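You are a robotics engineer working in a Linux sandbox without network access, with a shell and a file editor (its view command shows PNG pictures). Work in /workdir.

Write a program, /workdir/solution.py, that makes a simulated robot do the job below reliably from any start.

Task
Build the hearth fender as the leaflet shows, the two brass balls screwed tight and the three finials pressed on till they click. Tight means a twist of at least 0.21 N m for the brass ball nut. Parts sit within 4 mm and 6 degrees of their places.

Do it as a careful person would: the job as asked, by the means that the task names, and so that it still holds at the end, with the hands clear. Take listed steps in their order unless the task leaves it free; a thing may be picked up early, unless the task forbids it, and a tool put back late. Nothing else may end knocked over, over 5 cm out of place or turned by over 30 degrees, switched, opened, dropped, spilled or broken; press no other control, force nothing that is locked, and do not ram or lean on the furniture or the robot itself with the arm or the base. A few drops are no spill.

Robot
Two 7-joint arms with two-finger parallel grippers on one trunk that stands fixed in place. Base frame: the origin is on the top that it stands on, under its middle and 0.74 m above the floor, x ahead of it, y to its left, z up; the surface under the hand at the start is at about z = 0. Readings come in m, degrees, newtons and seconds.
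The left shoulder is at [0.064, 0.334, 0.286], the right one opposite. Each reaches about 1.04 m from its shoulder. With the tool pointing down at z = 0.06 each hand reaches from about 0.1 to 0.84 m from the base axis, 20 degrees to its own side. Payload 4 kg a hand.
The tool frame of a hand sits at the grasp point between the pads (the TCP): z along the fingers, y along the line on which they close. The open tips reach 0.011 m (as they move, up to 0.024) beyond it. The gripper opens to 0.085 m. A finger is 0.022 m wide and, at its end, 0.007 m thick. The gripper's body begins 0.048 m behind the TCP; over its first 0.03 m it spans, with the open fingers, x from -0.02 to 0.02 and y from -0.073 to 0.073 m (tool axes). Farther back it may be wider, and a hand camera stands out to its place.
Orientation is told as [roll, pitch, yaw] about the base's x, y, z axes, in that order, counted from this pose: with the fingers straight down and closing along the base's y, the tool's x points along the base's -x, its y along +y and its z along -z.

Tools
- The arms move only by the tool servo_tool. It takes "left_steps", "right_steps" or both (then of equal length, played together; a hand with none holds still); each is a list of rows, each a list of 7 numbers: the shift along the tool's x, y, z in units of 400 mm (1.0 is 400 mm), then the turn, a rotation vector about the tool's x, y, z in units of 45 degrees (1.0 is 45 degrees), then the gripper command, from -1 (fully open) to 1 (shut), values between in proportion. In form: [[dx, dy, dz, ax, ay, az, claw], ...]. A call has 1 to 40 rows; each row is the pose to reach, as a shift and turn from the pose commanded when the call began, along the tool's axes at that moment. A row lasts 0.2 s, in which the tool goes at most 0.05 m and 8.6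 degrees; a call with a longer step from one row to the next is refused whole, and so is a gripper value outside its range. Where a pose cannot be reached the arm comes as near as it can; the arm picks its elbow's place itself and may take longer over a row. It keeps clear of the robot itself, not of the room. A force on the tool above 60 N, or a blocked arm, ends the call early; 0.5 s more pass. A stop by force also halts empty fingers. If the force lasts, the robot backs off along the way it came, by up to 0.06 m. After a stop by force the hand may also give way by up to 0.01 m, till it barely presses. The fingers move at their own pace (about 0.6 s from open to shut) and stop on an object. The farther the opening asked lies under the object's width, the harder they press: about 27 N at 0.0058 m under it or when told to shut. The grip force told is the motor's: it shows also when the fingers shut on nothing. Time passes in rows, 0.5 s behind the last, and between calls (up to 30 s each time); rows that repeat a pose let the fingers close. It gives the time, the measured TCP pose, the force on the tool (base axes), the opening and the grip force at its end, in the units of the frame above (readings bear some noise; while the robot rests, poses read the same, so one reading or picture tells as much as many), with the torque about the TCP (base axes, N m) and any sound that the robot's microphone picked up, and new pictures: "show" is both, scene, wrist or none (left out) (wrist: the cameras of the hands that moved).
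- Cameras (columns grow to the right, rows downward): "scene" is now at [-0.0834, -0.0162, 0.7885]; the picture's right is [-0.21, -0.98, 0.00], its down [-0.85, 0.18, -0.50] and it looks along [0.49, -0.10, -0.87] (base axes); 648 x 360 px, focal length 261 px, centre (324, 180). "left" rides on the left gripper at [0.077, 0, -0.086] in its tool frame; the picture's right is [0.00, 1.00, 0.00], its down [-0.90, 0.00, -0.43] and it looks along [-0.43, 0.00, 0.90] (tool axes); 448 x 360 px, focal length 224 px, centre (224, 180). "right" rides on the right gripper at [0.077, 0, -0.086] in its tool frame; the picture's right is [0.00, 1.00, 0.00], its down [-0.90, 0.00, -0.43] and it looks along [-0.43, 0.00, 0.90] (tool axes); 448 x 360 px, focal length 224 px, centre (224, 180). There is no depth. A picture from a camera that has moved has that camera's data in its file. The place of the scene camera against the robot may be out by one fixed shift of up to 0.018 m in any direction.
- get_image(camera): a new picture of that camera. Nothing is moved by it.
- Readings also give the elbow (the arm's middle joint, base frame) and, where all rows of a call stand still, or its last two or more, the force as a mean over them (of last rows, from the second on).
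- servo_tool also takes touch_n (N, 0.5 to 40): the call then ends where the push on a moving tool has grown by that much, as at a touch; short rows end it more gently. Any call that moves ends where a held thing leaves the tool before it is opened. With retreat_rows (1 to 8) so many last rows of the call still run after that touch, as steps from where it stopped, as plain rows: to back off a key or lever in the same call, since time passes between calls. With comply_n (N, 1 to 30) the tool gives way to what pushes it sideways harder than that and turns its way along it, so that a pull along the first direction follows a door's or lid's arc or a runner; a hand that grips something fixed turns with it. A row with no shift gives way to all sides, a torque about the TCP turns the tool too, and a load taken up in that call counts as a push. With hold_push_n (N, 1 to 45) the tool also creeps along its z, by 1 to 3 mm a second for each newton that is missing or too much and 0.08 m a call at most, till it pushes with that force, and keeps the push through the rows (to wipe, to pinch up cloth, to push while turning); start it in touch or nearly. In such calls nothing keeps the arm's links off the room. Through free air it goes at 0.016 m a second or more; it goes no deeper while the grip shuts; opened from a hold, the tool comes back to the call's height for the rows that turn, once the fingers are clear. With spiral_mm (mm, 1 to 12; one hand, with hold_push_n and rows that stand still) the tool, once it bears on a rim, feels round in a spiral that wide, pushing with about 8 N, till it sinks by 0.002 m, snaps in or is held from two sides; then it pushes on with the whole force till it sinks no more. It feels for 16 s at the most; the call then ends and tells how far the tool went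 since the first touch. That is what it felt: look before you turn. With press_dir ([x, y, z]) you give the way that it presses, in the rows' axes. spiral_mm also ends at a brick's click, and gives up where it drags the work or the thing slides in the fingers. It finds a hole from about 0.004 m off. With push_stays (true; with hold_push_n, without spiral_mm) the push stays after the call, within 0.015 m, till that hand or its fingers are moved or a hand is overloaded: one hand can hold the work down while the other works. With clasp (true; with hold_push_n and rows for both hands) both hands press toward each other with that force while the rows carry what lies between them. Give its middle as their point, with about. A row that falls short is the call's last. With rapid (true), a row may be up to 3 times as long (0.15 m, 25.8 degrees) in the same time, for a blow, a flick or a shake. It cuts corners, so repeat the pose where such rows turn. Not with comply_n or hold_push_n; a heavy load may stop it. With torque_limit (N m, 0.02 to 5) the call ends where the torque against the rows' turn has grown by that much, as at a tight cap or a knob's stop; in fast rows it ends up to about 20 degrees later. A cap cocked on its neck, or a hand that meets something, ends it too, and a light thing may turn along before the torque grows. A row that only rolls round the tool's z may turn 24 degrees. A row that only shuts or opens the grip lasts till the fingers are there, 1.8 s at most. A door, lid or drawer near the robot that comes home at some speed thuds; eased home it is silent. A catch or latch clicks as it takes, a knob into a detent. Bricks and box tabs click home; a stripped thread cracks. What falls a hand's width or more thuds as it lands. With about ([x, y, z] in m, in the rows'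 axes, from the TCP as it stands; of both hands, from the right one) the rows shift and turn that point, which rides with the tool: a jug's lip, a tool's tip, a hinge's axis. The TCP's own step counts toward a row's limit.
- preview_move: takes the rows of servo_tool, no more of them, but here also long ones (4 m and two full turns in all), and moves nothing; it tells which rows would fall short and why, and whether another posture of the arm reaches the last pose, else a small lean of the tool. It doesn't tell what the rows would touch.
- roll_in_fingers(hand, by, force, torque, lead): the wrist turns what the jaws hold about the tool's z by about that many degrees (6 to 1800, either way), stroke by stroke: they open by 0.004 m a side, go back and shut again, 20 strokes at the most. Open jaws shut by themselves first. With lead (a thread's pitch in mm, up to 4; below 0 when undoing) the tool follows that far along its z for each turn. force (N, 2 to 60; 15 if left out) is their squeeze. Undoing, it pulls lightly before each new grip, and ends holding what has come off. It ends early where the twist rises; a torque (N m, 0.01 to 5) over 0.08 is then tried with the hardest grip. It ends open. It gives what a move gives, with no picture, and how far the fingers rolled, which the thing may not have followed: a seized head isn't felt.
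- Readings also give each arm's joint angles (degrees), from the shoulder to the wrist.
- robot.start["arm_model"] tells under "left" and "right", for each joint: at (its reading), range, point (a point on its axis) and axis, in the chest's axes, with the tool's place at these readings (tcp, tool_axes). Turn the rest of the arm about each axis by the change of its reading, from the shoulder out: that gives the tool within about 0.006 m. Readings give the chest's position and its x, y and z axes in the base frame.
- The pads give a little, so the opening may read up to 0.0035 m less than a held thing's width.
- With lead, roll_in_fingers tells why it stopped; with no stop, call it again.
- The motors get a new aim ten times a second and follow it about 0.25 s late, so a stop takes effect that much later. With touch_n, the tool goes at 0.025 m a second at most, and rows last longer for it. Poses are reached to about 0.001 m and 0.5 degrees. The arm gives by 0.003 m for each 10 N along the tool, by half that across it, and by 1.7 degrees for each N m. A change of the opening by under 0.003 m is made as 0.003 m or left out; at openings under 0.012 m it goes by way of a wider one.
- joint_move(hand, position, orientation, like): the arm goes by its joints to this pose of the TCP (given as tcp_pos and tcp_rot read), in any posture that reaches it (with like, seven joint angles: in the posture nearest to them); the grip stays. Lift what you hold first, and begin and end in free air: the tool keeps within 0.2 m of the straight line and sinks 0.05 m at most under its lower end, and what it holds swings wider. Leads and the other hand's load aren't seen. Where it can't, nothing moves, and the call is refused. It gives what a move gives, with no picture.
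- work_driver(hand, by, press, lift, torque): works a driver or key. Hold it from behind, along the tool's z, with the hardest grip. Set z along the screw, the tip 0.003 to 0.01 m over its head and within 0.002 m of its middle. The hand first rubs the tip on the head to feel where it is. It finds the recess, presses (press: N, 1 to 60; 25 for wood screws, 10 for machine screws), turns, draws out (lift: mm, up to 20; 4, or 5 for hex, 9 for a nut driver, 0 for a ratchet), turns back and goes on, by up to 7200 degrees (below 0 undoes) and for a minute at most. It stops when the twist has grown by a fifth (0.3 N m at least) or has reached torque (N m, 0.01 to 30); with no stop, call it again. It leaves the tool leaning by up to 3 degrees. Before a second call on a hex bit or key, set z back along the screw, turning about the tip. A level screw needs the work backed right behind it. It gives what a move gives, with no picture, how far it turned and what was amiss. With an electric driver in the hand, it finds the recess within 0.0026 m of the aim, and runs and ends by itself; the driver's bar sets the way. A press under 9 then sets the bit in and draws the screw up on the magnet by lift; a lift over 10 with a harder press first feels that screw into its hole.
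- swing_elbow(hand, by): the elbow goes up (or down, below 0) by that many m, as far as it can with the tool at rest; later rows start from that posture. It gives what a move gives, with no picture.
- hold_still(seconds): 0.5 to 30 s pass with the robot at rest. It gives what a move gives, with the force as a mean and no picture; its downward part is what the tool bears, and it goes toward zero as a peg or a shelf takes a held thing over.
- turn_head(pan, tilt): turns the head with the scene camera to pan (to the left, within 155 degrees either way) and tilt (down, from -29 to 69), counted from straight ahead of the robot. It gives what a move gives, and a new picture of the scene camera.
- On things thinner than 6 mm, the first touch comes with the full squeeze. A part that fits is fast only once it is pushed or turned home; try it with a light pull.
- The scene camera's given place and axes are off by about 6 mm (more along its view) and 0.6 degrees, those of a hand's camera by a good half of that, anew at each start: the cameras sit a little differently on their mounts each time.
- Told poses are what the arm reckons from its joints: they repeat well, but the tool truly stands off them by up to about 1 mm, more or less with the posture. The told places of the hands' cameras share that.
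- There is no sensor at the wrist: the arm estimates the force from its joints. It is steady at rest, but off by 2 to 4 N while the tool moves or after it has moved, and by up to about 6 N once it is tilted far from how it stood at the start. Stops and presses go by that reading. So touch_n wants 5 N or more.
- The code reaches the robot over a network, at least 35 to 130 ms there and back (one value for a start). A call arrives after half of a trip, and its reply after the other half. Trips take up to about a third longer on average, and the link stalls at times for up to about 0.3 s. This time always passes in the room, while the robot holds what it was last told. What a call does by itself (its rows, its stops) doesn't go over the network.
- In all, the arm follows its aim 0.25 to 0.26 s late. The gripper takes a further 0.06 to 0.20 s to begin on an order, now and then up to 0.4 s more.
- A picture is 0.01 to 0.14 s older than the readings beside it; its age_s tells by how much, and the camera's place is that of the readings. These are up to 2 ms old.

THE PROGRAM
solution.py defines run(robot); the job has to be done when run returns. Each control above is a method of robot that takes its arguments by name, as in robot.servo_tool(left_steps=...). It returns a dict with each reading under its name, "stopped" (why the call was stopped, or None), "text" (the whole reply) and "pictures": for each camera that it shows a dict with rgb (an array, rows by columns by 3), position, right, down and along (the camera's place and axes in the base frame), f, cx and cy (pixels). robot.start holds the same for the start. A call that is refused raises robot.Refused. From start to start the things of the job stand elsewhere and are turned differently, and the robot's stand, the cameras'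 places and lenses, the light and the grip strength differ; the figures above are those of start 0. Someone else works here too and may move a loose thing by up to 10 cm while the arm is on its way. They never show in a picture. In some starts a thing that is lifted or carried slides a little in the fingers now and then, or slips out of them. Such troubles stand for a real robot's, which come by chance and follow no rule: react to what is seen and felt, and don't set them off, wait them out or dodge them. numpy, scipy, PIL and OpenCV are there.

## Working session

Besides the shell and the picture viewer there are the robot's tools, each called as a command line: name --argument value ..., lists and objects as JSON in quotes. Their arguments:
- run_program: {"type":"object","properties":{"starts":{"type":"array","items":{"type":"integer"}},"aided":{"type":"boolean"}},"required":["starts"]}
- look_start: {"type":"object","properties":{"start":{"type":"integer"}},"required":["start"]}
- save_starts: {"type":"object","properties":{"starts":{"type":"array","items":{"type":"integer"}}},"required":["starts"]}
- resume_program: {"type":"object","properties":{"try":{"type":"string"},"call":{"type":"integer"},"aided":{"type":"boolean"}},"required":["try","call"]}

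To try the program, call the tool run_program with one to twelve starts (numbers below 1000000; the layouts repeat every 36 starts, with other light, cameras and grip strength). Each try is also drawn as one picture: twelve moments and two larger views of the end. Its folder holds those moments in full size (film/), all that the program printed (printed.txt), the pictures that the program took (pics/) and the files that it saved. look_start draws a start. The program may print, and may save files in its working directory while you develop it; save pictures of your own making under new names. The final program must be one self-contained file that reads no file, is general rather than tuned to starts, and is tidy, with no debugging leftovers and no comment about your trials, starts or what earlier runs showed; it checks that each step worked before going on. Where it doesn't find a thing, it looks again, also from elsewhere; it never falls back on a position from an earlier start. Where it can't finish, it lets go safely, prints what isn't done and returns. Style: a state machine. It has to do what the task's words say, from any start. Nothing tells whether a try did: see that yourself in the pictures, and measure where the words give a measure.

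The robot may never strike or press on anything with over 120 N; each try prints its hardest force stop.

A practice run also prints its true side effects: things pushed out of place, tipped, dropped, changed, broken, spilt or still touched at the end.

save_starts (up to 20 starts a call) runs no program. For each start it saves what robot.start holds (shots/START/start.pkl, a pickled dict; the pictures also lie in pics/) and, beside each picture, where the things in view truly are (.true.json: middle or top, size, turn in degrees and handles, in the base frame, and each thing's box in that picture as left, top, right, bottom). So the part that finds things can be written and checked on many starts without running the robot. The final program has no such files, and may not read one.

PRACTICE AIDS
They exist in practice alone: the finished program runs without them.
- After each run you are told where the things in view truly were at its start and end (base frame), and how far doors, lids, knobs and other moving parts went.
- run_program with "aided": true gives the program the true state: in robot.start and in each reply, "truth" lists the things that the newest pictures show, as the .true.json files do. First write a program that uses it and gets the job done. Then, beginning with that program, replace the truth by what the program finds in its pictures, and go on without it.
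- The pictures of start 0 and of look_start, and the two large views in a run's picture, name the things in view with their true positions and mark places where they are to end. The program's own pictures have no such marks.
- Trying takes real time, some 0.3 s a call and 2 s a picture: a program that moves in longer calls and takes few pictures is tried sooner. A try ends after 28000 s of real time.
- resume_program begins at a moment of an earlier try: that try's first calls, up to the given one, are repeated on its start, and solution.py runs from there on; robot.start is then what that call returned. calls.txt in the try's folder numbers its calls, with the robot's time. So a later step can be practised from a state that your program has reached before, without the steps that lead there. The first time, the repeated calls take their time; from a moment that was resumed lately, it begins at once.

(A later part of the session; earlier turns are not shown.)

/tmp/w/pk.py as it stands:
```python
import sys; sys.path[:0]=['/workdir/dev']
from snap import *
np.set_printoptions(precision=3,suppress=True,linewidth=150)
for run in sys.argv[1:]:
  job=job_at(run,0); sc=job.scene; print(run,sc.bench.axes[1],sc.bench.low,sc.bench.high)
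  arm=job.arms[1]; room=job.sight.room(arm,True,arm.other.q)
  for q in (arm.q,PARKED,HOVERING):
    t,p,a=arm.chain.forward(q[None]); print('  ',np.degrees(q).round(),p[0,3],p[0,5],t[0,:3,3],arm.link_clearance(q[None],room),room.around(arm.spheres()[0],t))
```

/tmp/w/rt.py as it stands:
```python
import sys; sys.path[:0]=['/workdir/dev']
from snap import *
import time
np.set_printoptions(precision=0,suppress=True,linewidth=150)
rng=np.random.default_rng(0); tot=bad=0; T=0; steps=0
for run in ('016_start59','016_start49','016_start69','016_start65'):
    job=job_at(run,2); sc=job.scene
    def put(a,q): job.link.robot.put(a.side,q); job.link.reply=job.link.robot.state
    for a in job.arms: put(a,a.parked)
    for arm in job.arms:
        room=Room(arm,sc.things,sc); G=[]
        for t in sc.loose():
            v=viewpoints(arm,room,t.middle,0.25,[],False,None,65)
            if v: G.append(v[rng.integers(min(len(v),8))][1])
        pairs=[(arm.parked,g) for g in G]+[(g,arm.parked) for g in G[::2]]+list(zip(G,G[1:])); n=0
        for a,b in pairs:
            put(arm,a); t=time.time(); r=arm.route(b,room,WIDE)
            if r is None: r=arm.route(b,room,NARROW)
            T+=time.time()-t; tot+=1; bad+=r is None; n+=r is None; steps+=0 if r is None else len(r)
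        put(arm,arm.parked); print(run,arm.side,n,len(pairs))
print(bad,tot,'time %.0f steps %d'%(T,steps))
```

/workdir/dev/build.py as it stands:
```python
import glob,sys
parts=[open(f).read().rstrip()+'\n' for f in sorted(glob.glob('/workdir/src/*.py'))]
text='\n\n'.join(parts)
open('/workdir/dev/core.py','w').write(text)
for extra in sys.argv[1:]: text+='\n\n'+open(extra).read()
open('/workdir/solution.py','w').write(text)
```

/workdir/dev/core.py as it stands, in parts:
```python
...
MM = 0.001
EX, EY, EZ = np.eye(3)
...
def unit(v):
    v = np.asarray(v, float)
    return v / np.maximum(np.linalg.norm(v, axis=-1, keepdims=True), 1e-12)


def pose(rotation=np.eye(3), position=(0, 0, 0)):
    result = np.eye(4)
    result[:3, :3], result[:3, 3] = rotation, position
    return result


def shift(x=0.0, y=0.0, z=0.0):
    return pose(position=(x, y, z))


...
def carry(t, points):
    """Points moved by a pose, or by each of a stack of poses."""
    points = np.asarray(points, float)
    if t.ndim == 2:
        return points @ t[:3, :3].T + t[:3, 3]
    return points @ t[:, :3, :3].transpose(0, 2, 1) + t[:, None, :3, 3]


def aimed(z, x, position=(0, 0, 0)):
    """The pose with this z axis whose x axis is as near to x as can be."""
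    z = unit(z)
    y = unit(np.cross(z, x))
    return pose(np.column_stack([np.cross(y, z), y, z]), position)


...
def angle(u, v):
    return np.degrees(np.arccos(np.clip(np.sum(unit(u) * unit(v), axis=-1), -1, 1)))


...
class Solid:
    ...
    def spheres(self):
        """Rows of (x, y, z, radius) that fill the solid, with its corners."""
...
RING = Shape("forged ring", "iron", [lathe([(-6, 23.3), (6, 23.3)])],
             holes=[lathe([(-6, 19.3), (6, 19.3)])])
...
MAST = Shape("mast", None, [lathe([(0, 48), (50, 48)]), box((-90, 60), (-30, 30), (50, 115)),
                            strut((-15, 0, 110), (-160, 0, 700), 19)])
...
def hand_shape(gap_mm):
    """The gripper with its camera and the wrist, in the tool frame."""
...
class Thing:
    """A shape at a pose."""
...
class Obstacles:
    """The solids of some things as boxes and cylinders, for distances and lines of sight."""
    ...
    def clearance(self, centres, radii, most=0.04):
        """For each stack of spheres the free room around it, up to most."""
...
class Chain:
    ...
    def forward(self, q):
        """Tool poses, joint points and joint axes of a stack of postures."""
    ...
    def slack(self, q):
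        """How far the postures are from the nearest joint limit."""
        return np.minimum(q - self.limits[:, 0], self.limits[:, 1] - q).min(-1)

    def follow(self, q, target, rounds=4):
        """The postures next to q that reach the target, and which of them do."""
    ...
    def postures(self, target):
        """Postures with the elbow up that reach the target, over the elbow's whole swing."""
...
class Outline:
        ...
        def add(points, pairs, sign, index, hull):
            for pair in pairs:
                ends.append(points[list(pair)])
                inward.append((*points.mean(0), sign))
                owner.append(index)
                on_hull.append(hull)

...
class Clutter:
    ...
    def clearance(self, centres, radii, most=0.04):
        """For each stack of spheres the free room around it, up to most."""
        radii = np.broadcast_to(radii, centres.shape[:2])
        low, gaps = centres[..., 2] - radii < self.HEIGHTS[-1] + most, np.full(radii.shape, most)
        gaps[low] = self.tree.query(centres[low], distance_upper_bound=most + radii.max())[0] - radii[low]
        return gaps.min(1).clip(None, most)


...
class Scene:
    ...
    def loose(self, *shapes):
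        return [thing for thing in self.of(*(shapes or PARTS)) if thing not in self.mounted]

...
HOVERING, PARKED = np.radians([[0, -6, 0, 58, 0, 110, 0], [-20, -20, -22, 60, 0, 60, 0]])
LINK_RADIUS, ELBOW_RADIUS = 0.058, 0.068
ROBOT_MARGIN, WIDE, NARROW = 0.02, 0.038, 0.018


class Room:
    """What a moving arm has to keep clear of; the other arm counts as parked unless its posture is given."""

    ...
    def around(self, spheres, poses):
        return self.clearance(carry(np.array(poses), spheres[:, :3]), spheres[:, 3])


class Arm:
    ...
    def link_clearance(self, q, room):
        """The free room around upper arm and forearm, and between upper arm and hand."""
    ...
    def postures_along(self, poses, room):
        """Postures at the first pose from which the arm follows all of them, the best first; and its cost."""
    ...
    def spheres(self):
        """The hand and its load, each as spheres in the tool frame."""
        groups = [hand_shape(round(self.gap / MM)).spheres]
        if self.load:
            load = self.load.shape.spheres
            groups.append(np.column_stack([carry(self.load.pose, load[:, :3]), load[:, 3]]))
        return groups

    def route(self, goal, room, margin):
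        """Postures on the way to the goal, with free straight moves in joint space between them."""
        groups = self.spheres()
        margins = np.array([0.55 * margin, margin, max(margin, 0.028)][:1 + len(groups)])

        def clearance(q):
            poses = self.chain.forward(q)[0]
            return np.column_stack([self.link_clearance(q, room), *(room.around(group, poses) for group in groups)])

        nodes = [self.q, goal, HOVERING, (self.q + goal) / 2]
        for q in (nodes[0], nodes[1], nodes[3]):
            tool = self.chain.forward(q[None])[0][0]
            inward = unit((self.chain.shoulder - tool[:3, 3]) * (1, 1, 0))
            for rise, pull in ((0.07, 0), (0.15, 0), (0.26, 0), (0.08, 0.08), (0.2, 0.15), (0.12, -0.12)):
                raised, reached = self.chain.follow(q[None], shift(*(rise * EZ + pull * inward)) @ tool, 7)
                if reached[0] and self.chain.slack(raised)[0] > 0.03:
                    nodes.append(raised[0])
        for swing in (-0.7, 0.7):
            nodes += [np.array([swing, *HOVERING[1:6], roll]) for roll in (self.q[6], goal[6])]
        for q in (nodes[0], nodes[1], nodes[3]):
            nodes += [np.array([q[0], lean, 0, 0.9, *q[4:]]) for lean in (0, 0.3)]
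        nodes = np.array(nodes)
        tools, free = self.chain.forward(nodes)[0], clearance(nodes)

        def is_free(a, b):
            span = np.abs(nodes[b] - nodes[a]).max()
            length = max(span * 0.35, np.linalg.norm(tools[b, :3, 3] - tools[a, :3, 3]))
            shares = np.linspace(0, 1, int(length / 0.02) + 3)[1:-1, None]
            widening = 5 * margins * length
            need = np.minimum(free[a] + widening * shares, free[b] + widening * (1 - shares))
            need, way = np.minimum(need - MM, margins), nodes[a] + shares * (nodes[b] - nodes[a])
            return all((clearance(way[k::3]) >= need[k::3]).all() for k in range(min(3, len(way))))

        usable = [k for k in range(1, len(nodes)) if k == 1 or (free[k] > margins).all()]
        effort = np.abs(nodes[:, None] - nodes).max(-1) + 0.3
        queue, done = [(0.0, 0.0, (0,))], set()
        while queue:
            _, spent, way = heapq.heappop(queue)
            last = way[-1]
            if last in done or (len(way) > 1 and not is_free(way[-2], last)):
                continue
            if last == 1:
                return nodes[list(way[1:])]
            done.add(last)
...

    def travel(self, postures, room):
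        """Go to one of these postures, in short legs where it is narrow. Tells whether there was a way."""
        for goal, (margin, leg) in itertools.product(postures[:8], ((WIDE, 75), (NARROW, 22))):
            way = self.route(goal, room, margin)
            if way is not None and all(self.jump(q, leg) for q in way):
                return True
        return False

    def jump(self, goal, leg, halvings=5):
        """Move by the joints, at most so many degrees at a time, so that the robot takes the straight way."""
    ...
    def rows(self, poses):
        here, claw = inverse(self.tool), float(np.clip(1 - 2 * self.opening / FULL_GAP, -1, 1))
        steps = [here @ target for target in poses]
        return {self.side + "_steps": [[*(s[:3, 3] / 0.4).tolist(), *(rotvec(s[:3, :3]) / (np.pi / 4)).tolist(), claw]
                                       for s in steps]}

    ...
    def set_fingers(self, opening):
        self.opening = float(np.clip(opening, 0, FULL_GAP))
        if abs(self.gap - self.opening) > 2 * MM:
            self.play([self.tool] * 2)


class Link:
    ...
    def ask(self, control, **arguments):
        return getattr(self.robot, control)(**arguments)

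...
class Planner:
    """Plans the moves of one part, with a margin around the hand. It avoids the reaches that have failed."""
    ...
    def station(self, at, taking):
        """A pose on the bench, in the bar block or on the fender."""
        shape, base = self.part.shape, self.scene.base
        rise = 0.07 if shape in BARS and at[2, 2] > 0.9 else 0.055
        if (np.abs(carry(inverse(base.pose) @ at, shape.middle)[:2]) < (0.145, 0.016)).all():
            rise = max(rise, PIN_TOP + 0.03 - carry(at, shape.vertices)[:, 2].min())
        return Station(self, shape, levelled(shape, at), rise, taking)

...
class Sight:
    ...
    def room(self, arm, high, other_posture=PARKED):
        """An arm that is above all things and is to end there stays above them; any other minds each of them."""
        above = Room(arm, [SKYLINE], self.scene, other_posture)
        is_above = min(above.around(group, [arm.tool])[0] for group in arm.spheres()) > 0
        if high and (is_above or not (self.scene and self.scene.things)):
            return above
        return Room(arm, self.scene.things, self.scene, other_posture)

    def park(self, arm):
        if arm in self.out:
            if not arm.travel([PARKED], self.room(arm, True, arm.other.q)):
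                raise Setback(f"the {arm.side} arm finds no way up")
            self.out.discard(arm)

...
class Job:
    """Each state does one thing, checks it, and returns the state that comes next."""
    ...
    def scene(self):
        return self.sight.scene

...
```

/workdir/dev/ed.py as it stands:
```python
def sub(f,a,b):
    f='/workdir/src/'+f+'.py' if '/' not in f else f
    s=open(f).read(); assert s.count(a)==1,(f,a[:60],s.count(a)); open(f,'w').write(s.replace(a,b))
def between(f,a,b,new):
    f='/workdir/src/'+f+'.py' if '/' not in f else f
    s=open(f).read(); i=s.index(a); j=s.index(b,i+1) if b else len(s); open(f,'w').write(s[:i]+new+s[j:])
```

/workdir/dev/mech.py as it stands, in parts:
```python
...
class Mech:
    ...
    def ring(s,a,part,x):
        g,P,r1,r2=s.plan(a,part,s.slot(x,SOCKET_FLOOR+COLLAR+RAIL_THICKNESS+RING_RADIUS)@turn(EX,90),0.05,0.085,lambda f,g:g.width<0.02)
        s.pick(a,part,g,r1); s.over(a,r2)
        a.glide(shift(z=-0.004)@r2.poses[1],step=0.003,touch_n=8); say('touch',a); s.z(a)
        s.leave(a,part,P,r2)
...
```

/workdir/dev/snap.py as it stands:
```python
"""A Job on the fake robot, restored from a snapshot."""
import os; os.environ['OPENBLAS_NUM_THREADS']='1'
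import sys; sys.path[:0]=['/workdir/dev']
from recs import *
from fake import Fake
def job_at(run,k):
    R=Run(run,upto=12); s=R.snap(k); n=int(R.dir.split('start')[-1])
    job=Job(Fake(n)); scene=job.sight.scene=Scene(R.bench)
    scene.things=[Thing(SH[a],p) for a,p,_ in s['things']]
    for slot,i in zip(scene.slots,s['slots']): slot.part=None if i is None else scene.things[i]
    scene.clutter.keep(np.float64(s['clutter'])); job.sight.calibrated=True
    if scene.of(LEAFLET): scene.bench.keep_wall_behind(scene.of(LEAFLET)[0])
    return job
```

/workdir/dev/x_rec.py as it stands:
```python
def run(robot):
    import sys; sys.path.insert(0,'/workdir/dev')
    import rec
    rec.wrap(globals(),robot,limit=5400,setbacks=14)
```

```bash
cd /workdir && cat src/b1_shapes.py; python3 dev/build.py dev/x_rec.py; python3 /tmp/w/pk.py 020_start121 020_start116 020_start131 020_start141 017_start86
```

```text
# ----------------------------------------------------------------------------- shapes

class Solid:
    """A convex solid along its z axis. A station is (z, half width[, half depth]) in mm."""

    def __init__(self, stations, at=np.eye(4), round_=False):
        rows = np.array([(s[0], s[1], s[-1]) for s in stations], float) * MM
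        phases = np.arange(20) * np.pi / 10
        rim = (np.column_stack([np.cos(phases), np.sin(phases)]) if round_
               else np.array([(1, 1), (-1, 1), (-1, -1), (1, -1)]))
        self.faces = [carry(at, np.column_stack([rim * row[1:], np.full(len(rim), row[0])]))
                      for row in rows]
        self.vertices = np.vstack(self.faces)
        self.frame = at @ shift(z=(rows[0, 0] + rows[-1, 0]) / 2)
        self.half = np.array([rows[:, 1].max(), rows[:, 2].max(), abs(rows[-1, 0] - rows[0, 0]) / 2])
        self.round, self.rows = round_, rows - (rows[[0, -1], 0].mean(), 0, 0)
        last = len(self.vertices) - 4
        self.creases = [] if round_ else [pair for k in range(4) for pair in (
            (k, (k + 1) % 4), (last + k, last + (k + 1) % 4), (last - 4 + k, last + k))]

    def distance(self, points):
        """About how far the points lie outside, below zero inside."""
        x, y, z = carry(inverse(self.frame), points).T
        wide, deep = (np.interp(z, self.rows[:, 0], self.rows[:, k]) for k in (1, 2))
        aside = np.hypot(x, y) - wide if self.round else np.maximum(np.abs(x) - wide, np.abs(y) - deep)
        return np.maximum(aside, np.abs(z) - self.half[2])

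    def spheres(self):
        """Rows of (x, y, z, radius) that fill the solid, with its corners."""
        radius = self.half.min()
        spans = [np.linspace(radius - h, h - radius, int(np.ceil((h - radius) / max(radius, 5 * MM))) + 1)
                 for h in self.half]
        centres = np.array(list(itertools.product(*spans)))
        if self.round:
            centres = centres[np.hypot(centres[:, 0], centres[:, 1]) <= self.half[0] - radius + MM]
        corners = self.vertices[::5] if self.round else self.vertices
        return np.vstack([np.column_stack([carry(self.frame, centres), np.full(len(centres), radius)]),
                          np.column_stack([corners, np.zeros(len(corners))])])


def box(x, y, z):
    """A box between these (low, high) bounds in mm."""
    half = (x[1] - x[0]) / 2, (y[1] - y[0]) / 2
    return Solid([(z[0], *half), (z[1], *half)], shift(np.mean(x) * MM, np.mean(y) * MM))


def lathe(stations, at=np.eye(4)):
    return Solid(stations, at, round_=True)


def strut(start, end, half, depth=None):
    """A rod between two points in mm: round, or a box that is depth deep to each side along x."""
    start, end = np.array(start, float), np.array(end, float)
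    way = end - start
    at = aimed(way, EX if abs(unit(way)[0]) < 0.9 else EY, start * MM)
    size = (half,) if depth is None else (depth, half)
    return Solid([(0, *size), (np.linalg.norm(way), *size)], at, round_=depth is None)


class Shape:
    """Solids of one colour, with holes that go through and pits that do not."""

    def __init__(self, name, tone, solids, holes=(), pits=()):
        self.name, self.tone = name, tone
        self.solids, self.holes, self.pits = list(solids), list(holes), list(pits)
        self.vertices = np.vstack([s.vertices for s in self.solids])
        self.middle = (self.vertices.min(0) + self.vertices.max(0)) / 2
        self.spheres = np.vstack([s.spheres() for s in self.solids])

    def distance(self, points):
        outside = np.min([s.distance(points) for s in self.solids], 0)
        for hole in self.holes:
            outside = np.maximum(outside, -hole.distance(points * (1, 1, 0) + hole.frame[2, 3] * EZ).clip(None, 3 * MM))
        return outside


PLACES = (-120, -60, 0, 60, 120)        # mm along the base, where the bars stand
RACK_PLACES = (-96, -48, 0, 48, 96)
BASE_TOP, SOCKET_FLOOR, RACK_TOP, RACK_FLOOR = 46 * MM, 16 * MM, 40 * MM, 8 * MM
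KNUCKLE, COLLAR, SHOULDER, BAR_LENGTH = 75 * MM, 118 * MM, 174 * MM, 197 * MM      # above a bar's foot
RAIL_THICKNESS, RING_RADIUS, BALL_MIDDLE, BUD_BELLY = 8 * MM, 23.3 * MM, 20 * MM, 18 * MM


def squares(places, low, high, half):
    return [box((x - half, x + half), (-half, half), (low, high)) for x in places]


def make_base():
    solids = [box((-145, 145), (-16, 16), (12, 46))]
    for x in (-90, 90):
        solids.append(box((x - 10, x + 10), (-59, 59), (0, 10)))
        solids += [strut((x - 10, y, 10), (x + 10, y, 10), 10) for y in (-59, 59)]
    return Shape("fender base", "iron", solids, pits=squares(PLACES, 16, 44.2, 6.5))


SHANK = Solid([(0, 5), (1, 6), (173, 6)])
PIN = lathe([(173, 4), (191.5, 4), (197, 2)])
BASE = make_base()
FEET = Shape("ends of the base's feet", "iron", [box((x - 10, x + 10), (y - 14, y + 14), (0, 12))
                                                 for x in (-90, 90) for y in (-54, 54)])
POST = Shape("collared post", "iron", [SHANK, Solid([(106, 11), (118, 11)]),
                                       lathe([(173, 4), (194.5, 4), (196, 2.8)])])
TWISTED = Shape("twisted bar", "iron", [SHANK, lathe([(42, 7.3), (104, 7.3)]), PIN])
KNUCKLED = Shape("knuckled bar", "iron", [
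    SHANK, PIN, lathe([(64, 9), (71, 14.7), (79, 14.7), (86, 9)]),
    lathe([(57, 7), (59, 10.3), (62, 10.3)]), lathe([(88, 10.3), (91, 10.3), (93, 7)])])
CHANNEL = Shape("channel rail", "iron",
                [box((-140, 140), (-13, 13), (0, 8)), box((-140, 140), (9, 13), (8, 12)),
                 box((-140, 140), (-13, -9), (8, 12))], holes=squares(PLACES, 0, 8, 7.2))
BRASS = Shape("brass rail", "brass", [box((-140, 140), (-12, 12), (0, 8))],
              holes=[lathe([(0, 4.6), (8, 4.6)], shift(x * MM)) for x in PLACES])
RING = Shape("forged ring", "iron", [lathe([(-6, 23.3), (6, 23.3)])],
             holes=[lathe([(-6, 19.3), (6, 19.3)])])
NUT = Shape("brass ball nut", "brass", [
    lathe([(0, 8.5), (7, 8.5)]),
    lathe([(6, 8.5), (12, 13.3), (17, 15.3), (23, 15.3), (29, 12.5), (33, 8), (35, 3)])])
FINIAL = Shape("bud finial", "iron", [
    lathe([(0, 9), (7, 9)]), lathe([(6, 8.8), (12, 11.4), (17, 12), (24, 10.6)]),
    lathe([(24, 10.6), (32, 7.3), (42, 1.8)])])
RACK = Shape("bar block", "wood", [box((-120, 120), (-40, 40), (0, 40))])
RING_BLOCK = Shape("ring block", "wood", [box((-112, 112), (-25, 25), (0, 16))])
LEAFLET = Shape("leaflet", "iron", [strut((0, 1, 1), (0, 152, 264), 1, 210), box((-210, 210), (0, 193), (0, 1))])
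BARS, RAILS, ROUND = (POST, TWISTED, KNUCKLED), (CHANNEL, BRASS), (RING, NUT, FINIAL)
FIXTURES = {BASE: 1, LEAFLET: 2, RACK: 1, RING_BLOCK: 1}
PARTS = {CHANNEL: 1, BRASS: 1, KNUCKLED: 1, POST: 2, TWISTED: 2, NUT: 2, RING: 4, FINIAL: 3}

FULL_GAP = 0.0853
MAST = Shape("mast", None, [lathe([(0, 48), (50, 48)]), box((-90, 60), (-30, 30), (50, 115)),
                            strut((-15, 0, 110), (-160, 0, 700), 19)])
HEAD = Shape("head", None, [box((-250, -50), (-100, 100), (700, 860))])


def tip_reach(gap):
    """How far the finger tips reach beyond the TCP."""
    return (np.sqrt(57.15 ** 2 - (gap / MM / 2 - 5.9) ** 2) - 32.95) * MM


@functools.cache
def hand_shape(gap_mm):
    """The gripper with its camera and the wrist, in the tool frame."""
    half, tip = gap_mm / 2, tip_reach(gap_mm * MM) / MM
    solids = [box((-20, 20), (-18, 18), (-62, -48)), box((-20, 20), (-41, 41), (-100, -62)),
              lathe([(-275, 40), (-100, 39)]), box((-56, -30), (-20, 20), (-122, -82)),
              box((60, 101), (-22, 22), (-115, -82)), box((35, 92), (-48, 48), (-182, -128))]
    for side in (1, -1):
        knuckle = (0, side * (half + 26), tip - 46)
        crank = (0, side * 62, -88 + 0.28 * (85 - gap_mm))
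        solids += [box((-11, 11), sorted((side * half, side * (half + 7))), (tip - 38, tip)),
                   box((-8, 8), sorted((side * (half + 7), side * (half + 12))), (tip - 38, tip - 8)),
                   strut((0, side * (half + 3), tip - 44), (0, side * (half + 31), tip - 46), 7, 13.5),
                   strut((0, side * 12.7, -77), (0, side * (half + 7), tip - 42), 6, 19.5),
                   strut(knuckle, crank, 7, 13.5)]
    return Shape("hand", None, solids)


class Thing:
    """A shape at a pose."""

    def __init__(self, shape, at):
        self.shape, self.pose, self.score = shape, at, 1.0

    @property
    def middle(self):
        return carry(self.pose, self.shape.middle)

    @property
    def top(self):
        return carry(self.pose, self.shape.vertices)[:, 2].max()


class Obstacles:
    """The solids of some things as boxes and cylinders, for distances and lines of sight."""

    def __init__(self, things):
        placed = [(t.pose @ s.frame, s) for t in things for s in t.shape.solids]
        frames = np.array([f for f, _ in placed]).reshape(-1, 4, 4)
        self.rotation, self.centre = frames[:, :3, :3], frames[:, :3, 3]
        self.half = np.array([s.half for _, s in placed]).reshape(-1, 3)
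        self.round = np.array([s.round for _, s in placed], bool)

    def distance(self, points, which):
        """Signed distance of each stack of points from the solid with the same index in which."""
        local = np.abs((points - self.centre[which, None]) @ self.rotation[which])
        round_ = self.round[which]
        local[round_, :, 0] = np.hypot(local[round_, :, 0], local[round_, :, 1])
        excess = local - self.half[which, None]
        excess[round_, :, 1] = -1
        return np.sqrt((np.maximum(excess, 0) ** 2).sum(-1)) + np.minimum(excess.max(-1), 0)

    def clearance(self, centres, radii, most=0.04):
        """For each stack of spheres the free room around it, up to most."""
        free = np.full(len(centres), most)
        if not len(self.half):
            return free
        low, high = centres.min(1), centres.max(1)
        span = np.einsum("kij,kj->ki", np.abs(self.rotation), self.half) + most + radii.max()
        near = ((self.centre + span > low[:, None]) & (self.centre - span < high[:, None])).all(-1)
        stack, which = np.nonzero(near)
        for k in range(0, len(stack), 400):
            part = slice(k, k + 400)
            np.minimum.at(free, stack[part], (self.distance(centres[stack[part]], which[part]) - radii).min(1))
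        return free

    def hides(self, eye, points, grow=0.0):
        """For each solid, which points lie behind it, seen from the eye."""
        hidden = np.zeros((len(self.half), len(points)), bool)
        if not hidden.size:
            return hidden
        view, to_solids = unit(unit(points - eye).mean(0)), self.centre - eye
        size = np.linalg.norm(self.half + grow, axis=1) / np.linalg.norm(to_solids, axis=1)
        near = (size > 1) | (angle(to_solids, view) - np.degrees(np.arcsin(size.clip(0, 1)))
                             < angle(points - eye, view).max())
        half = (self.half * np.where(self.round[:, None], (0.87, 0.87, 1), 1) + grow)[near, None]
        origin = -to_solids[near, None] @ self.rotation[near]
        rays = (points - eye) @ self.rotation[near] + 1e-12
        first, second = (-half - origin) / rays, (half - origin) / rays
        enter, leave = np.minimum(first, second).max(-1), np.maximum(first, second).min(-1)
        short = 1 - (grow + 1.5 * MM) / np.linalg.norm(points - eye, axis=1)
        hidden[near] = (enter < leave) & (enter > 0) & (enter < short)
        return hidden
020_start121 [0. 1. 0.] [-0.08  -0.408] [1.992 0.416]
   [  1.  20. -38.  82.  12.  82. 141.] [ 0.2   -0.334  0.682] [ 0.44  -0.134  0.64 ] [ 0.439 -0.134  0.331] [-0.002] [0.04]
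   [-20. -20. -22.  60.   0.  60.   0.] [-0.079 -0.285  0.68 ] [ 0.128 -0.246  0.913] [ 0.431 -0.249  0.853] [0.04] [0.04]
   [  0.  -6.   0.  58.   0. 110.   0.] [ 0.016 -0.335  0.704] [ 0.264 -0.329  0.898] [ 0.359 -0.329  0.603] [0.01] [-0.004]
020_start116 [0.014 1.    0.   ] [-0.064 -0.408] [2.008 0.416]
   [  1.  21. -39.  85.  13.  78. 140.] [ 0.21  -0.335  0.679] [ 0.441 -0.132  0.616] [ 0.441 -0.131  0.307] [-0.] [0.031]
   [-20. -20. -22.  60.   0.  60.   0.] [-0.079 -0.286  0.68 ] [ 0.128 -0.246  0.914] [ 0.432 -0.249  0.853] [0.04] [0.04]
   [  0.  -6.   0.  58.   0. 110.   0.] [ 0.016 -0.335  0.704] [ 0.264 -0.329  0.898] [ 0.36  -0.329  0.603] [0.012] [0.001]
020_start131 [-0.007  1.     0.   ] [-0.072 -0.416] [2.    0.424]
   [ 29.  13. -13.  86.   3.  82. 138.] [ 0.143 -0.29   0.696] [ 0.369 -0.075  0.652] [ 0.368 -0.075  0.343] [0.038] [0.04]
   [-20. -20. -22.  60.   0.  60.   0.] [-0.08  -0.285  0.681] [ 0.128 -0.246  0.914] [ 0.431 -0.249  0.853] [0.04] [0.04]
   [  0.  -6.   0.  58.   0. 110.   0.] [ 0.016 -0.335  0.704] [ 0.264 -0.329  0.898] [ 0.359 -0.329  0.604] [0.017] [0.001]
020_start141 [-0.007  1.     0.   ] [-0.064 -0.416] [2.008 0.408]
   [ 29.  13. -15.  82.   3.  86. 137.] [ 0.146 -0.29   0.696] [ 0.37  -0.071  0.673] [ 0.371 -0.07   0.363] [0.04] [0.04]
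   [-20. -20. -22.  60.   0.  60.   0.] [-0.079 -0.286  0.68 ] [ 0.128 -0.246  0.914] [ 0.431 -0.249  0.853] [0.04] [0.04]
   [  0.  -6.   0.  58.   0. 110.   0.] [ 0.016 -0.335  0.704] [ 0.264 -0.329  0.898] [ 0.359 -0.329  0.604] [0.017] [0.002]
017_start86 [0. 1. 0.] [-0.08  -0.416] [1.992 0.424]
   [  1.  21. -37.  90.  13.  73. 141.] [ 0.209 -0.335  0.679] [ 0.439 -0.139  0.589] [ 0.439 -0.14   0.28 ] [0.005] [0.004]
   [-20. -20. -22.  60.   0.  60.   0.] [-0.079 -0.286  0.68 ] [ 0.128 -0.246  0.913] [ 0.431 -0.249  0.853] [0.04] [0.04]
   [  0.  -6.   0.  58.   0. 110.   0.] [ 0.016 -0.335  0.704] [ 0.264 -0.329  0.898] [ 0.359 -0.329  0.603] [0.018] [0.004]
```

```bash
cd /workdir && cat > /tmp/w/e1.py <<'EOF'
import sys; sys.path[:0]=['/workdir/dev']
from ed import *
between('e_arm','        nodes = [self.q, goal, HOVERING','        tools, free = self.chain','''        nodes = self.waypoints(goal)
''')
sub('e_arm','''    def route(self, goal, room, margin):''','''    def waypoints(self, goal):
        """The present posture, the goal, and postures by way of which one may be reached from the other."""
        nodes = [self.q, goal, HOVERING, (self.q + goal) / 2]
        for q in (nodes[0], nodes[1], nodes[3]):
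            tool = self.chain.forward(q[None])[0][0]
            inward = unit((self.chain.shoulder - tool[:3, 3]) * (1, 1, 0))
            for rise, pull, aside, swing in DETOURS:
                target = shift(*(rise * EZ + pull * inward + aside * np.cross(inward, EZ))) @ tool
                raised, reached = self.chain.follow(q[None] + swing * np.eye(7)[0], target, 7)
                if reached[0] and self.chain.slack(raised)[0] > 0.03:
                    nodes.append(raised[0])
            nodes += [np.array([q[0], lean, 0, 0.9, *q[4:]]) for lean in (0, 0.3)]
        for swing in (-0.7, 0.7):
            nodes += [np.array([swing, *HOVERING[1:6], roll]) for roll in (self.q[6], goal[6])]
        return np.array(nodes)

    def route(self, goal, room, margin):''')
sub('e_arm','''ROBOT_MARGIN, WIDE, NARROW = 0.02, 0.038, 0.018
''','''ROBOT_MARGIN, WIDE, NARROW = 0.02, 0.038, 0.018
# Ways round a thing: the tool goes up, toward the shoulder and aside, and the first joint swings the elbow round.
DETOURS = [(0.07, 0, 0, 0), (0.15, 0, 0, 0), (0.26, 0, 0, 0), (0.08, 0.08, 0, 0), (0.2, 0.15, 0, 0), (0.12, -0.12, 0, 0),
           (0.07, 0, 0.1, 0), (0.07, 0, -0.1, 0), (0.1, 0, 0, 0.8), (0.1, 0, 0, -0.8)]
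''')
sub('e_arm','''        effort = np.abs(nodes[:, None] - nodes).max(-1) + 0.3
''','''        tipping = angle(tools[:, None, 2, :3], tools[:2, 2, :3]).min(1) / 15 * bool(self.load)
        effort = np.abs(nodes[:, None] - nodes).max(-1) + 0.3 + tipping
''')
EOF
python3 /tmp/w/e1.py && python3 dev/build.py dev/x_rec.py && sed -i 's/a\.parked/PARKED/g; s/arm\.parked/PARKED/g' /tmp/w/rt.py && cat > /tmp/w/pk2.py <<'EOF'
import sys; sys.path[:0]=['/workdir/dev']
from snap import *
import glob,time
np.set_printoptions(precision=0,suppress=True,linewidth=150)
seen=set()
for d in sorted(glob.glob('/workdir/runs/0[12]*'),reverse=True):
    run=d.split('/')[-1]; n=int(run.split('start')[1])%36
    if n in seen: continue
    try: job=job_at(run,0)
    except Exception as e: continue
    seen.add(n); out=[]
    for mode in ('noscene','scene'):
        job=job_at(run,0)
        if mode=='noscene': job.sight.scene=None
        else: job.scene.things=[]
        for a in job.arms:
            t=time.time(); c=job.link.robot.calls
            try: job.sight.park(a); out.append('%s ok%d %.1fs'%(a.side[0],job.link.robot.calls-c,time.time()-t))
            except Setback: out.append(a.side+' FAIL')
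    print(n,run,out)
EOF
python3 /tmp/w/pk2.py; python3 /tmp/w/rt.py
```

```text
33 020_start141 ['l ok1 0.1s', 'r ok1 0.1s', 'l ok1 0.1s', 'r ok1 0.1s']
29 020_start137 ['l ok1 0.1s', 'r ok1 0.1s', 'l ok1 0.1s', 'r ok1 0.1s']
28 020_start136 ['l ok1 0.1s', 'r ok1 0.1s', 'l ok1 0.1s', 'r ok1 0.1s']
23 020_start131 ['l ok2 0.1s', 'r ok1 0.1s', 'l ok2 0.1s', 'r ok1 0.1s']
21 020_start129 ['l ok1 0.1s', 'r ok2 0.1s', 'l ok1 0.1s', 'r ok2 0.1s']
17 020_start125 ['l ok1 0.1s', 'r ok1 0.1s', 'l ok1 0.1s', 'r ok1 0.1s']
13 020_start121 ['l ok1 0.1s', 'r ok1 0.1s', 'l ok1 0.1s', 'right FAIL']
9 020_start117 ['l ok2 0.1s', 'r ok1 0.1s', 'l ok2 0.1s', 'r ok1 0.1s']
8 020_start116 ['l ok1 0.1s', 'r ok1 0.1s', 'l ok1 0.1s', 'r ok5 0.2s']
6 020_start114 ['l ok1 0.1s', 'r ok1 0.1s', 'l ok1 0.1s', 'r ok1 0.1s']
5 020_start113 ['l ok1 0.1s', 'r ok1 0.1s', 'l ok1 0.1s', 'r ok1 0.1s']
0 020_start108 ['l ok1 0.1s', 'r ok1 0.1s', 'l ok1 0.1s', 'r ok1 0.1s']
32 019_start68 ['l ok1 0.1s', 'r ok1 0.1s', 'l ok1 0.1s', 'r ok1 0.1s']
16 017_start88 ['l ok1 0.1s', 'r ok1 0.1s', 'l ok1 0.1s', 'r ok1 0.1s']
14 017_start86 ['l ok1 0.1s', 'r ok1 0.1s', 'l ok1 0.1s', 'r ok4 0.2s']
11 017_start83 ['l ok1 0.1s', 'r ok1 0.1s', 'l ok1 0.1s', 'r ok1 0.1s']
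7 017_start79 ['l ok1 0.1s', 'r ok1 0.1s', 'l ok1 0.1s', 'r ok1 0.1s']
4 017_start76 ['l ok1 0.1s', 'r ok2 0.1s', 'l ok1 0.1s', 'r ok2 0.1s']
2 017_start74 ['l ok1 0.1s', 'r ok1 0.1s', 'l ok1 0.1s', 'r ok1 0.1s']
30 016_start66 ['l ok1 0.1s', 'r ok1 0.1s', 'l ok1 0.1s', 'r ok1 0.1s']
3 015_start3 ['l ok1 0.1s', 'r ok1 0.1s', 'l ok1 0.1s', 'r ok1 0.1s']
12 015_start12 ['l ok1 0.1s', 'r ok1 0.1s', 'l ok1 0.1s', 'r ok1 0.1s']
10 015_start10 ['l ok2 0.1s', 'r ok1 0.1s', 'l ok2 0.1s', 'r ok1 0.1s']
1 015_start1 ['l ok1 0.1s', 'r ok1 0.1s', 'l ok1 0.1s', 'r ok1 0.1s']
016_start59 left 0 34
016_start59 right 1 34
016_start49 left 0 37
016_start49 right 0 37
016_start69 left 0 29
016_start69 right 0 29
016_start65 left 0 34
016_start65 right 0 34
1 268 time 29 steps 399
```

```bash
cd /workdir && cat > /tmp/w/pk3.py <<'EOF'
import sys; sys.path[:0]=['/workdir/dev']
from snap import *
np.set_printoptions(precision=3,suppress=True,linewidth=150)
job=job_at('020_start121',0); job.scene.things=[]
job.sight.park(job.arms[0]); arm=job.arms[1]; room=job.sight.room(arm,True,arm.other.q)
N=arm.waypoints(PARKED); T,P,_=arm.chain.forward(N)
for q,t,p in zip(N,T,P):
    s=np.linspace(0,1,9)[:,None]
    def cl(a,b):
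        w=a+s*(b-a); return np.minimum(arm.link_clearance(w,room),room.around(arm.spheres()[0],arm.chain.forward(w)[0]))*1000
    print(np.degrees(q).round().astype(int),p[3].round(2),cl(N[0],q).round().astype(int),cl(q,N[1]).round().astype(int))
EOF
python3 /tmp/w/pk3.py
```

```text
[  1  20 -38  82  12  82 141] [ 0.2  -0.33  0.68] [-2 -2 -2 -2 -2 -2 -2 -2 -2] [-2 -7 -9 -3 22 34 40 40 40]
[-20 -20 -22  60   0  60   0] [-0.08 -0.29  0.68] [-2 -7 -9 -3 22 34 40 40 40] [40 40 40 40 40 40 40 40 40]
[  0  -6   0  58   0 110   0] [ 0.02 -0.34  0.7 ] [-2 -2 -2 -3 -2  4 16 17 -4] [-4  0  4 11 19 30 40 40 40]
[ -9   0 -30  71   6  71  71] [ 0.06 -0.34  0.71] [-2 -5 -7 -9 -9 -9 -3  8 22] [22 30 34 40 40 40 40 40 40]
[  2  19 -38  70  12  95 142] [ 0.2  -0.33  0.68] [-2 -1 -1  0  0  0  1  1  1] [ 1 -5 -8 -1 24 34 40 40 40]
[  7  22 -38  51  14 111 142] [ 0.21 -0.32  0.68] [-2  0  2  4  6  8 10 12 13] [13  3 -4 -4 17 32 40 40 40]
[ -7   7 -39  82   4  93 148] [ 0.11 -0.34  0.7 ] [ -2  -4  -6  -8  -9 -10 -11 -11  -9] [-9  3 21 31 38 40 40 40 40]
[-14   0 -40  65   0 115 154] [ 0.05 -0.34  0.71] [ -2  -6  -9 -11 -12 -11  -4   8  23] [23 31 36 40 40 40 40 40 40]
[ 16  21 -40  67  13  96 128] [ 0.21 -0.3   0.68] [-2  3  8 12 14 16 17 19 21] [21 17  5  0 17 30 40 40 40]
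[ -8  21 -36  68  12  95 156] [ 0.2  -0.36  0.68] [ -2  -5  -7 -10 -13 -16 -19 -23 -26] [-26 -23 -19  -7  20  36  40  40  40]
[ 17  17 -15  64   4  99 149] [ 0.18 -0.3   0.69] [-2  3  8 13 15 17 18 20 21] [21 16  4  8 26 31 40 40 40]
[ -9  27 -67  63  26 104 131] [ 0.24 -0.37  0.66] [ -2  -5  -8 -12 -16 -21 -25 -30 -35] [-35 -32 -27 -20   2  31  40  40  40]
[  1   0   0  52  12  82 141] [ 0.06 -0.34  0.71] [ -2  -2  -2  -2  -2  -2   1 -10 -44] [-44 -23  -9   5  16  33  40  40  40]
[  1  17   0  52  12  82 141] [ 0.18 -0.33  0.69] [ -2  -1  -1  -1  -1  -1  -1  -8 -42] [-42 -25 -16  -5   4  21  31  40  40]
[-30  -8 -41  32  11  77  -3] [ 0.  -0.3  0.7] [ -2 -10 -15 -16 -10   8  30  40  40] [40 40 40 40 40 40 40 40 40]
[-22 -14 -22  29   0  85   2] [-0.04 -0.3   0.69] [ -2  -8 -11 -10   5  27  38  40  40] [40 40 40 40 40 40 40 40 40]
[-73 -12 -87  20  11  85  -9] [ 0.02 -0.24  0.7 ] [ -2 -21 -30 -26   0  31  40  40  40] [40 40 40 40 40 40 40 40 40]
[-11  -7  -1  34 -10  75  12] [ 0.01 -0.33  0.7 ] [ -2  -5  -7  -8  -6   5  12   4 -23] [-23 -14  -4   7  19  32  40  40  40]
[-20   0   0  52   0  60   0] [ 0.06 -0.33  0.71] [  -2   -7  -12  -14  -15  -14  -67 -125 -174] [-174 -144 -113  -82  -51  -20   12   40   40]
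[-20  17   0  52   0  60   0] [ 0.18 -0.38  0.69] [  -2   -8  -14  -19  -25  -30  -86 -155 -210] [-210 -186 -151 -115  -78  -40   -2   36   40]
[ -6   6 -32  52  12  86  69] [ 0.1  -0.34  0.7 ] [-2 -4 -5 -7 -8 -8 -9 -8 -4] [-4  9 27 32 39 40 40 40 40]
[ 17  21 -31   7  33 115  73] [ 0.21 -0.29  0.68] [-2  3  8 13 15 17 18 20 22] [22 18  7  1 17 30 40 40 40]
[-13  -6 -27  59   0  88  76] [ 0.01 -0.33  0.7 ] [-2 -6 -8 -9 -8  2 19 31 37] [37 40 40 40 40 40 40 40 40]
[  9  11 -44  48  30  92  51] [ 0.13 -0.33  0.7 ] [-2  0  2  4  5  6  7  7  7] [ 7  1  8 26 29 36 40 40 40]
[-16   6 -22  50  -1  85  86] [ 0.1  -0.35  0.7 ] [ -2  -7 -11 -14 -16 -17 -18 -17 -13] [-13   3  16  25  38  40  40  40  40]
[ 12   8 -12  41   9  93  71] [ 0.12 -0.32  0.7 ] [-2  2  4  6  8  9  9  9  9] [ 9  6 16 26 30 36 40 40 40]
[-18  15 -70  40  35  97  61] [ 0.15 -0.37  0.69] [ -2  -8 -13 -19 -24 -28 -32 -36 -39] [-39 -29 -13  12  33  40  40  40  40]
[-9  0  0 52  6 71 71] [ 0.06 -0.34  0.71] [ -2  -5  -7  -8  -9  -8  -3 -41 -80] [-80 -64 -51 -36 -19   1  23  40  40]
[-9 17  0 52  6 71 71] [ 0.18 -0.36  0.69] [  -2   -5   -7  -10  -13  -16  -18  -55 -101] [-101  -87  -75  -59  -39  -16   10   40   40]
[-40  -6   0  58   0 110 141] [ 0.02 -0.31  0.7 ] [  -2  -12  -19  -21  -37  -79 -114 -145 -158] [-158 -144 -124  -98  -72  -44  -11   29   40]
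[-40  -6   0  58   0 110   0] [ 0.02 -0.31  0.7 ] [  -2  -12  -19  -21  -27  -86 -138 -170 -184] [-184 -166 -153 -128  -96  -59  -17   28   40]
[ 40  -6   0  58   0 110 141] [ 0.03 -0.36  0.7 ] [-2  8 14 16 15 15 17 16  0] [ 0 -3 -2  2 10 22 37 40 40]
[ 40  -6   0  58   0 110   0] [ 0.03 -0.36  0.7 ] [-2  8 14 16 15 15 17 16  0] [ 0 -3 -2  2 10 22 37 40 40]
```

```bash
cd /workdir && cat > /tmp/w/e2.py <<'EOF'
import sys; sys.path[:0]=['/workdir/dev']
from ed import *
sub('e_arm','''    def travel(self, postures, room):
        """Go to one of these postures, in short legs where it is narrow. Tells whether there was a way."""
        for goal, (margin, leg) in itertools.product(postures[:8], ((WIDE, 75), (NARROW, 22))):
            way = self.route(goal, room, margin)
            if way is not None and all(self.jump(q, leg) for q in way):''','''    def travel(self, postures, room, margins=(WIDE, NARROW)):
        """Go to one of these postures, in short legs where it is narrow. Tells whether there was a way."""
        for goal, margin in itertools.product(postures[:8], margins):
            way = self.route(goal, room, margin)
            if way is not None and all(self.jump(q, 75 if margin == WIDE else 22) for q in way):''')
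sub('e_arm','ROBOT_MARGIN, WIDE, NARROW = 0.02, 0.038, 0.018','ROBOT_MARGIN, WIDE, NARROW, TIGHT = 0.02, 0.038, 0.018, 0.005')
sub('g_sight','self.room(arm, True, arm.other.q)):','self.room(arm, True, arm.other.q), (WIDE, NARROW, TIGHT)):')
EOF
python3 /tmp/w/e2.py && python3 dev/build.py dev/x_rec.py && python3 /tmp/w/pk2.py | grep -E "^(13|8|14|23|33) "; python3 /tmp/w/mast.py
```

```text
33 020_start141 ['l ok1 0.1s', 'r ok1 0.1s', 'l ok1 0.1s', 'r ok1 0.1s']
23 020_start131 ['l ok2 0.1s', 'r ok1 0.1s', 'l ok2 0.1s', 'r ok1 0.1s']
13 020_start121 ['l ok1 0.1s', 'r ok1 0.1s', 'l ok1 0.1s', 'r ok4 0.3s']
8 020_start116 ['l ok1 0.1s', 'r ok1 0.1s', 'l ok1 0.1s', 'r ok5 0.2s']
14 017_start86 ['l ok1 0.1s', 'r ok1 0.1s', 'l ok1 0.1s', 'r ok4 0.2s']
brass rail [ 0.542 -0.131  0.004] [-0.  0.  1.]
brass ball nut [0.217 0.157 0.017] [-0.  0.  1.]
forged ring [0.07  0.046 0.023] [ 0.953  0.303 -0.   ]
bud finial [ 0.253 -0.123  0.012] [-0.272 -0.962  0.017]
bud finial [ 0.308 -0.084  0.012] [-0.994  0.112  0.017]
bud finial [0.191 0.223 0.012] [-0.998  0.052  0.017]
brass ball nut [0.403 0.182 0.017] [ 0. -0.  1.]
clutter near 0
0.02 0.003 {('hand', 12): 104, ('hand', 47): 216}
0.02 -0.0025 {('hand', 12): 104, ('hand', 47): 216}
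0.012 0.003 {('hand', 12): 104, ('hand', 47): 216}
0.012 -0.0025 {('hand', 12): 100, ('hand', 47): 216, ('arm/open', 12, 'left'): 2, ('arm/open', 12, 'right'): 2}
0.006 0.003 {('hand', 12): 100, ('hand', 47): 216, ('arm/open', 12, 'left'): 2, ('arm/open', 12, 'right'): 2}
    left 0.047 1.0976625474533304 1.8923356645396174 [-0.247 -0.078 -0.966] 0.07100000000000001
    right 0.047 1.0976625474533304 1.2860928045428377 [-0.247 -0.078 -0.966] 0.07100000000000001
0.006 -0.0025 {('hand', 12): 88, ('arm/open', 12, 'left'): 8, ('arm/open', 12, 'right'): 8, ('hand', 47): 162, ('ok', 47, 'left'): 21, ('ok', 47, 'right'): 27, ('arm/open', 47, 'left'): 6}
```

```bash
cd /workdir && cat > /tmp/w/mast2.py <<'EOF'
import sys; sys.path[:0]=['/workdir/dev']
from snap import *
import core,collections,time
np.set_printoptions(precision=3,suppress=True,linewidth=150)
job=job_at('020_start121',-1); sc=job.scene
for a in job.arms: job.sight.park(a)
part=sc.loose(RING)[0]
p=Planner(sc,job.arms,part,[],0); st=p.station(part.pose,True)
M=Obstacles([Thing(MAST,np.eye(4))]); rows=[]
for cost,hold,grip in st.grips:
    tool=st.pose@grip
    sp=hand_shape(round(hold.width/MM)+8).spheres
    c=M.clearance(carry(np.array([tool,shift(z=.03)@tool,shift(z=.055)@tool]),sp[:,:3]),sp[:,3])
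    rows.append((-c.min(),cost,hold.width,tool[:3,2],tool[:3,1],c))
for r in sorted(rows,key=lambda r:r[0])[:25]: print(*r[1:])
EOF
python3 /tmp/w/mast2.py; ls runs/020_start121 runs/020_start121/film | head -50
```

```text
3.9156672052569217 0.012 [ 0.303 -0.953  0.   ] [ 0.953  0.303 -0.   ] [0.023 0.02  0.02 ]
3.915667205256921 0.012 [ 0.303 -0.953 -0.   ] [-0.953 -0.303  0.   ] [0.023 0.02  0.02 ]
2.8414484552925283 0.012 [ 0.292 -0.921 -0.259] [ 0.953  0.303 -0.   ] [0.021 0.017 0.017]
2.8414484552925288 0.012 [ 0.292 -0.921 -0.259] [-0.953 -0.303  0.   ] [0.021 0.017 0.017]
4.515662784212378 0.047 [-0.953 -0.303  0.   ] [-0.303  0.953 -0.   ] [0.021 0.015 0.015]
4.515662784212379 0.047 [-0.953 -0.303  0.   ] [ 0.303 -0.953  0.   ] [0.021 0.015 0.015]
1.9625422053183001 0.012 [ 0.262 -0.825 -0.5  ] [ 0.953  0.303 -0.   ] [0.018 0.013 0.013]
1.9625422053182997 0.012 [ 0.262 -0.825 -0.5  ] [-0.953 -0.303  0.   ] [0.018 0.013 0.013]
4.769667726206045 0.047 [-0.941 -0.228 -0.25 ] [-0.292  0.921  0.259] [0.026 0.012 0.012]
4.769667726206045 0.047 [-0.941 -0.228 -0.25 ] [ 0.292 -0.921 -0.259] [0.026 0.012 0.012]
3.441437736860568 0.047 [-0.921 -0.292 -0.259] [-0.303  0.953 -0.   ] [0.021 0.012 0.012]
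3.4414377368605686 0.047 [-0.921 -0.292 -0.259] [ 0.303 -0.953  0.   ] [0.021 0.012 0.012]
4.769667726206045 0.047 [-0.9   -0.356 -0.25 ] [-0.292  0.921 -0.259] [0.015 0.011 0.011]
4.7696677262060465 0.047 [-0.9   -0.356 -0.25 ] [ 0.292 -0.921  0.259] [0.015 0.011 0.011]
4.179427058582007 0.047 [-0.897 -0.17  -0.408] [-0.292  0.921  0.259] [0.025 0.011 0.011]
4.179427058582007 0.047 [-0.897 -0.17  -0.408] [ 0.292 -0.921 -0.259] [0.025 0.011 0.011]
2.8337946497371407 0.047 [-0.864 -0.274 -0.423] [-0.303  0.953 -0.   ] [0.022 0.011 0.011]
2.833794649737141 0.047 [-0.864 -0.274 -0.423] [ 0.303 -0.953  0.   ] [0.022 0.011 0.011]
3.515667205256921 0.012 [ 0.303 -0.953 -0.   ] [-0.953 -0.303  0.   ] [0.018 0.01  0.01 ]
3.515667205256922 0.012 [ 0.303 -0.953  0.   ] [ 0.953  0.303 -0.   ] [0.018 0.01  0.01 ]
3.6725859048189493 0.047 [-0.826 -0.106 -0.554] [-0.292  0.921  0.259] [0.024 0.01  0.01 ]
3.6725859048189498 0.047 [-0.826 -0.106 -0.554] [ 0.292 -0.921 -0.259] [0.024 0.01  0.01 ]
4.179427058582007 0.047 [-0.831 -0.378 -0.408] [-0.292  0.921 -0.259] [0.015 0.01  0.01 ]
4.179427058582008 0.047 [-0.831 -0.378 -0.408] [ 0.292 -0.921  0.259] [0.015 0.01  0.01 ]
1.2789484553366552 0.012 [ 0.214 -0.674 -0.707] [ 0.953  0.303 -0.   ] [0.016 0.01  0.01 ]
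runs/020_start121:
calls.txt
cases.pkl
film
film.png
log.txt
ov
printed.txt
rec.pkl
snap_0075.pkl
snap_0109.pkl
snap_0144.pkl
snap_0175.pkl
snap_0214.pkl
snap_0253.pkl
snap_0290.pkl
snap_0321.pkl
snap_0356.pkl
snap_0384.pkl
snap_0407.pkl
snap_0443.pkl
snap_0474.pkl
snap_0522.pkl
snap_0552.pkl
snap_0598.pkl
snap_0644.pkl
solution.py

runs/020_start121/film:
00_0s.png
01_34s.png
02_73s.png
03_131s.png
04_218s.png
05_307s.png
06_474s.png
07_654s.png
08_850s.png
09_1000s.png
10_1126s.png
11_1244s.png
```

```bash
cd /workdir && cat > /tmp/w/x_mast.py <<'EOF'
def run(robot):
    np.set_printoptions(precision=3,suppress=True,linewidth=150)
    job=Job(robot)
    for a in job.arms: job.sight.park(a)
    M=Obstacles([Thing(MAST,np.eye(4))])
    axis=unit((0.953,0.303,0)); ring=aimed(axis,EZ,(0.07,0.046,0.0233)); side=np.cross(EZ,axis)
    tools=[]
    for lean in (30,45,60):
        z=-np.cos(np.radians(lean))*EZ-np.sin(np.radians(lean))*side
        tools.append(('left','face',lean,20,aimed(z,-np.cross(z,axis),ring[:3,3]-z*0.012)))
        tools.append(('left','face',lean,20,aimed(z,np.cross(z,axis),ring[:3,3]-z*0.012)))
    for lean in (15,35):
        z=-np.cos(np.radians(lean))*EZ-np.sin(np.radians(lean))*axis
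        tools.append(('right','diam',lean,55,aimed(z,np.cross(z,side),ring[:3,3]-z*0.012)))
        tools.append(('right','diam',lean,55,aimed(z,-np.cross(z,side),ring[:3,3]-z*0.012)))
    for s,kind,lean,gapmm,tool in tools:
        arm=job.arms[s=='right']; room=Room(arm,[],None)
        far=shift(0.05,0,0.12)@tool
        qs,c=arm.postures_along([far,shift(0.05,0,0.05)@tool,shift(0.03,0,0)@tool],room)
        if not len(qs): print(s,kind,lean,'no posture',tool[:3,0]); continue
        job.sight.park(arm.other); job.sight.out.add(arm)
        if not arm.travel(qs,Room(arm,[],None)): print('no way'); continue
        arm.set_fingers(gapmm*MM); sp=hand_shape(gapmm).spheres
        for dz in (0,0.03):
            out=[]
            for d in np.arange(0.02,-0.021,-0.004):
                t=shift(*(axis*d+EZ*dz))@tool
                cl=M.clearance(carry(t[None],sp[:,:3]),sp[:,3])[0]
                txt=job.link.ask('preview_move',**arm.rows([shift(*axis*0.03)@t,t]))['text']
                out.append('%.0f:%s'%(cl*1000,'x' if 'fall short' in txt else 'ok'))
                if 'fall short' in txt: last=txt; break
            else: last=''
            print(s,kind,lean,dz,'toolx',tool[:3,0],' '.join(out),'|',last[:260].replace('\n',' '))
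EOF
python3 dev/build.py /tmp/w/x_mast.py
```

```text
(no output)
```

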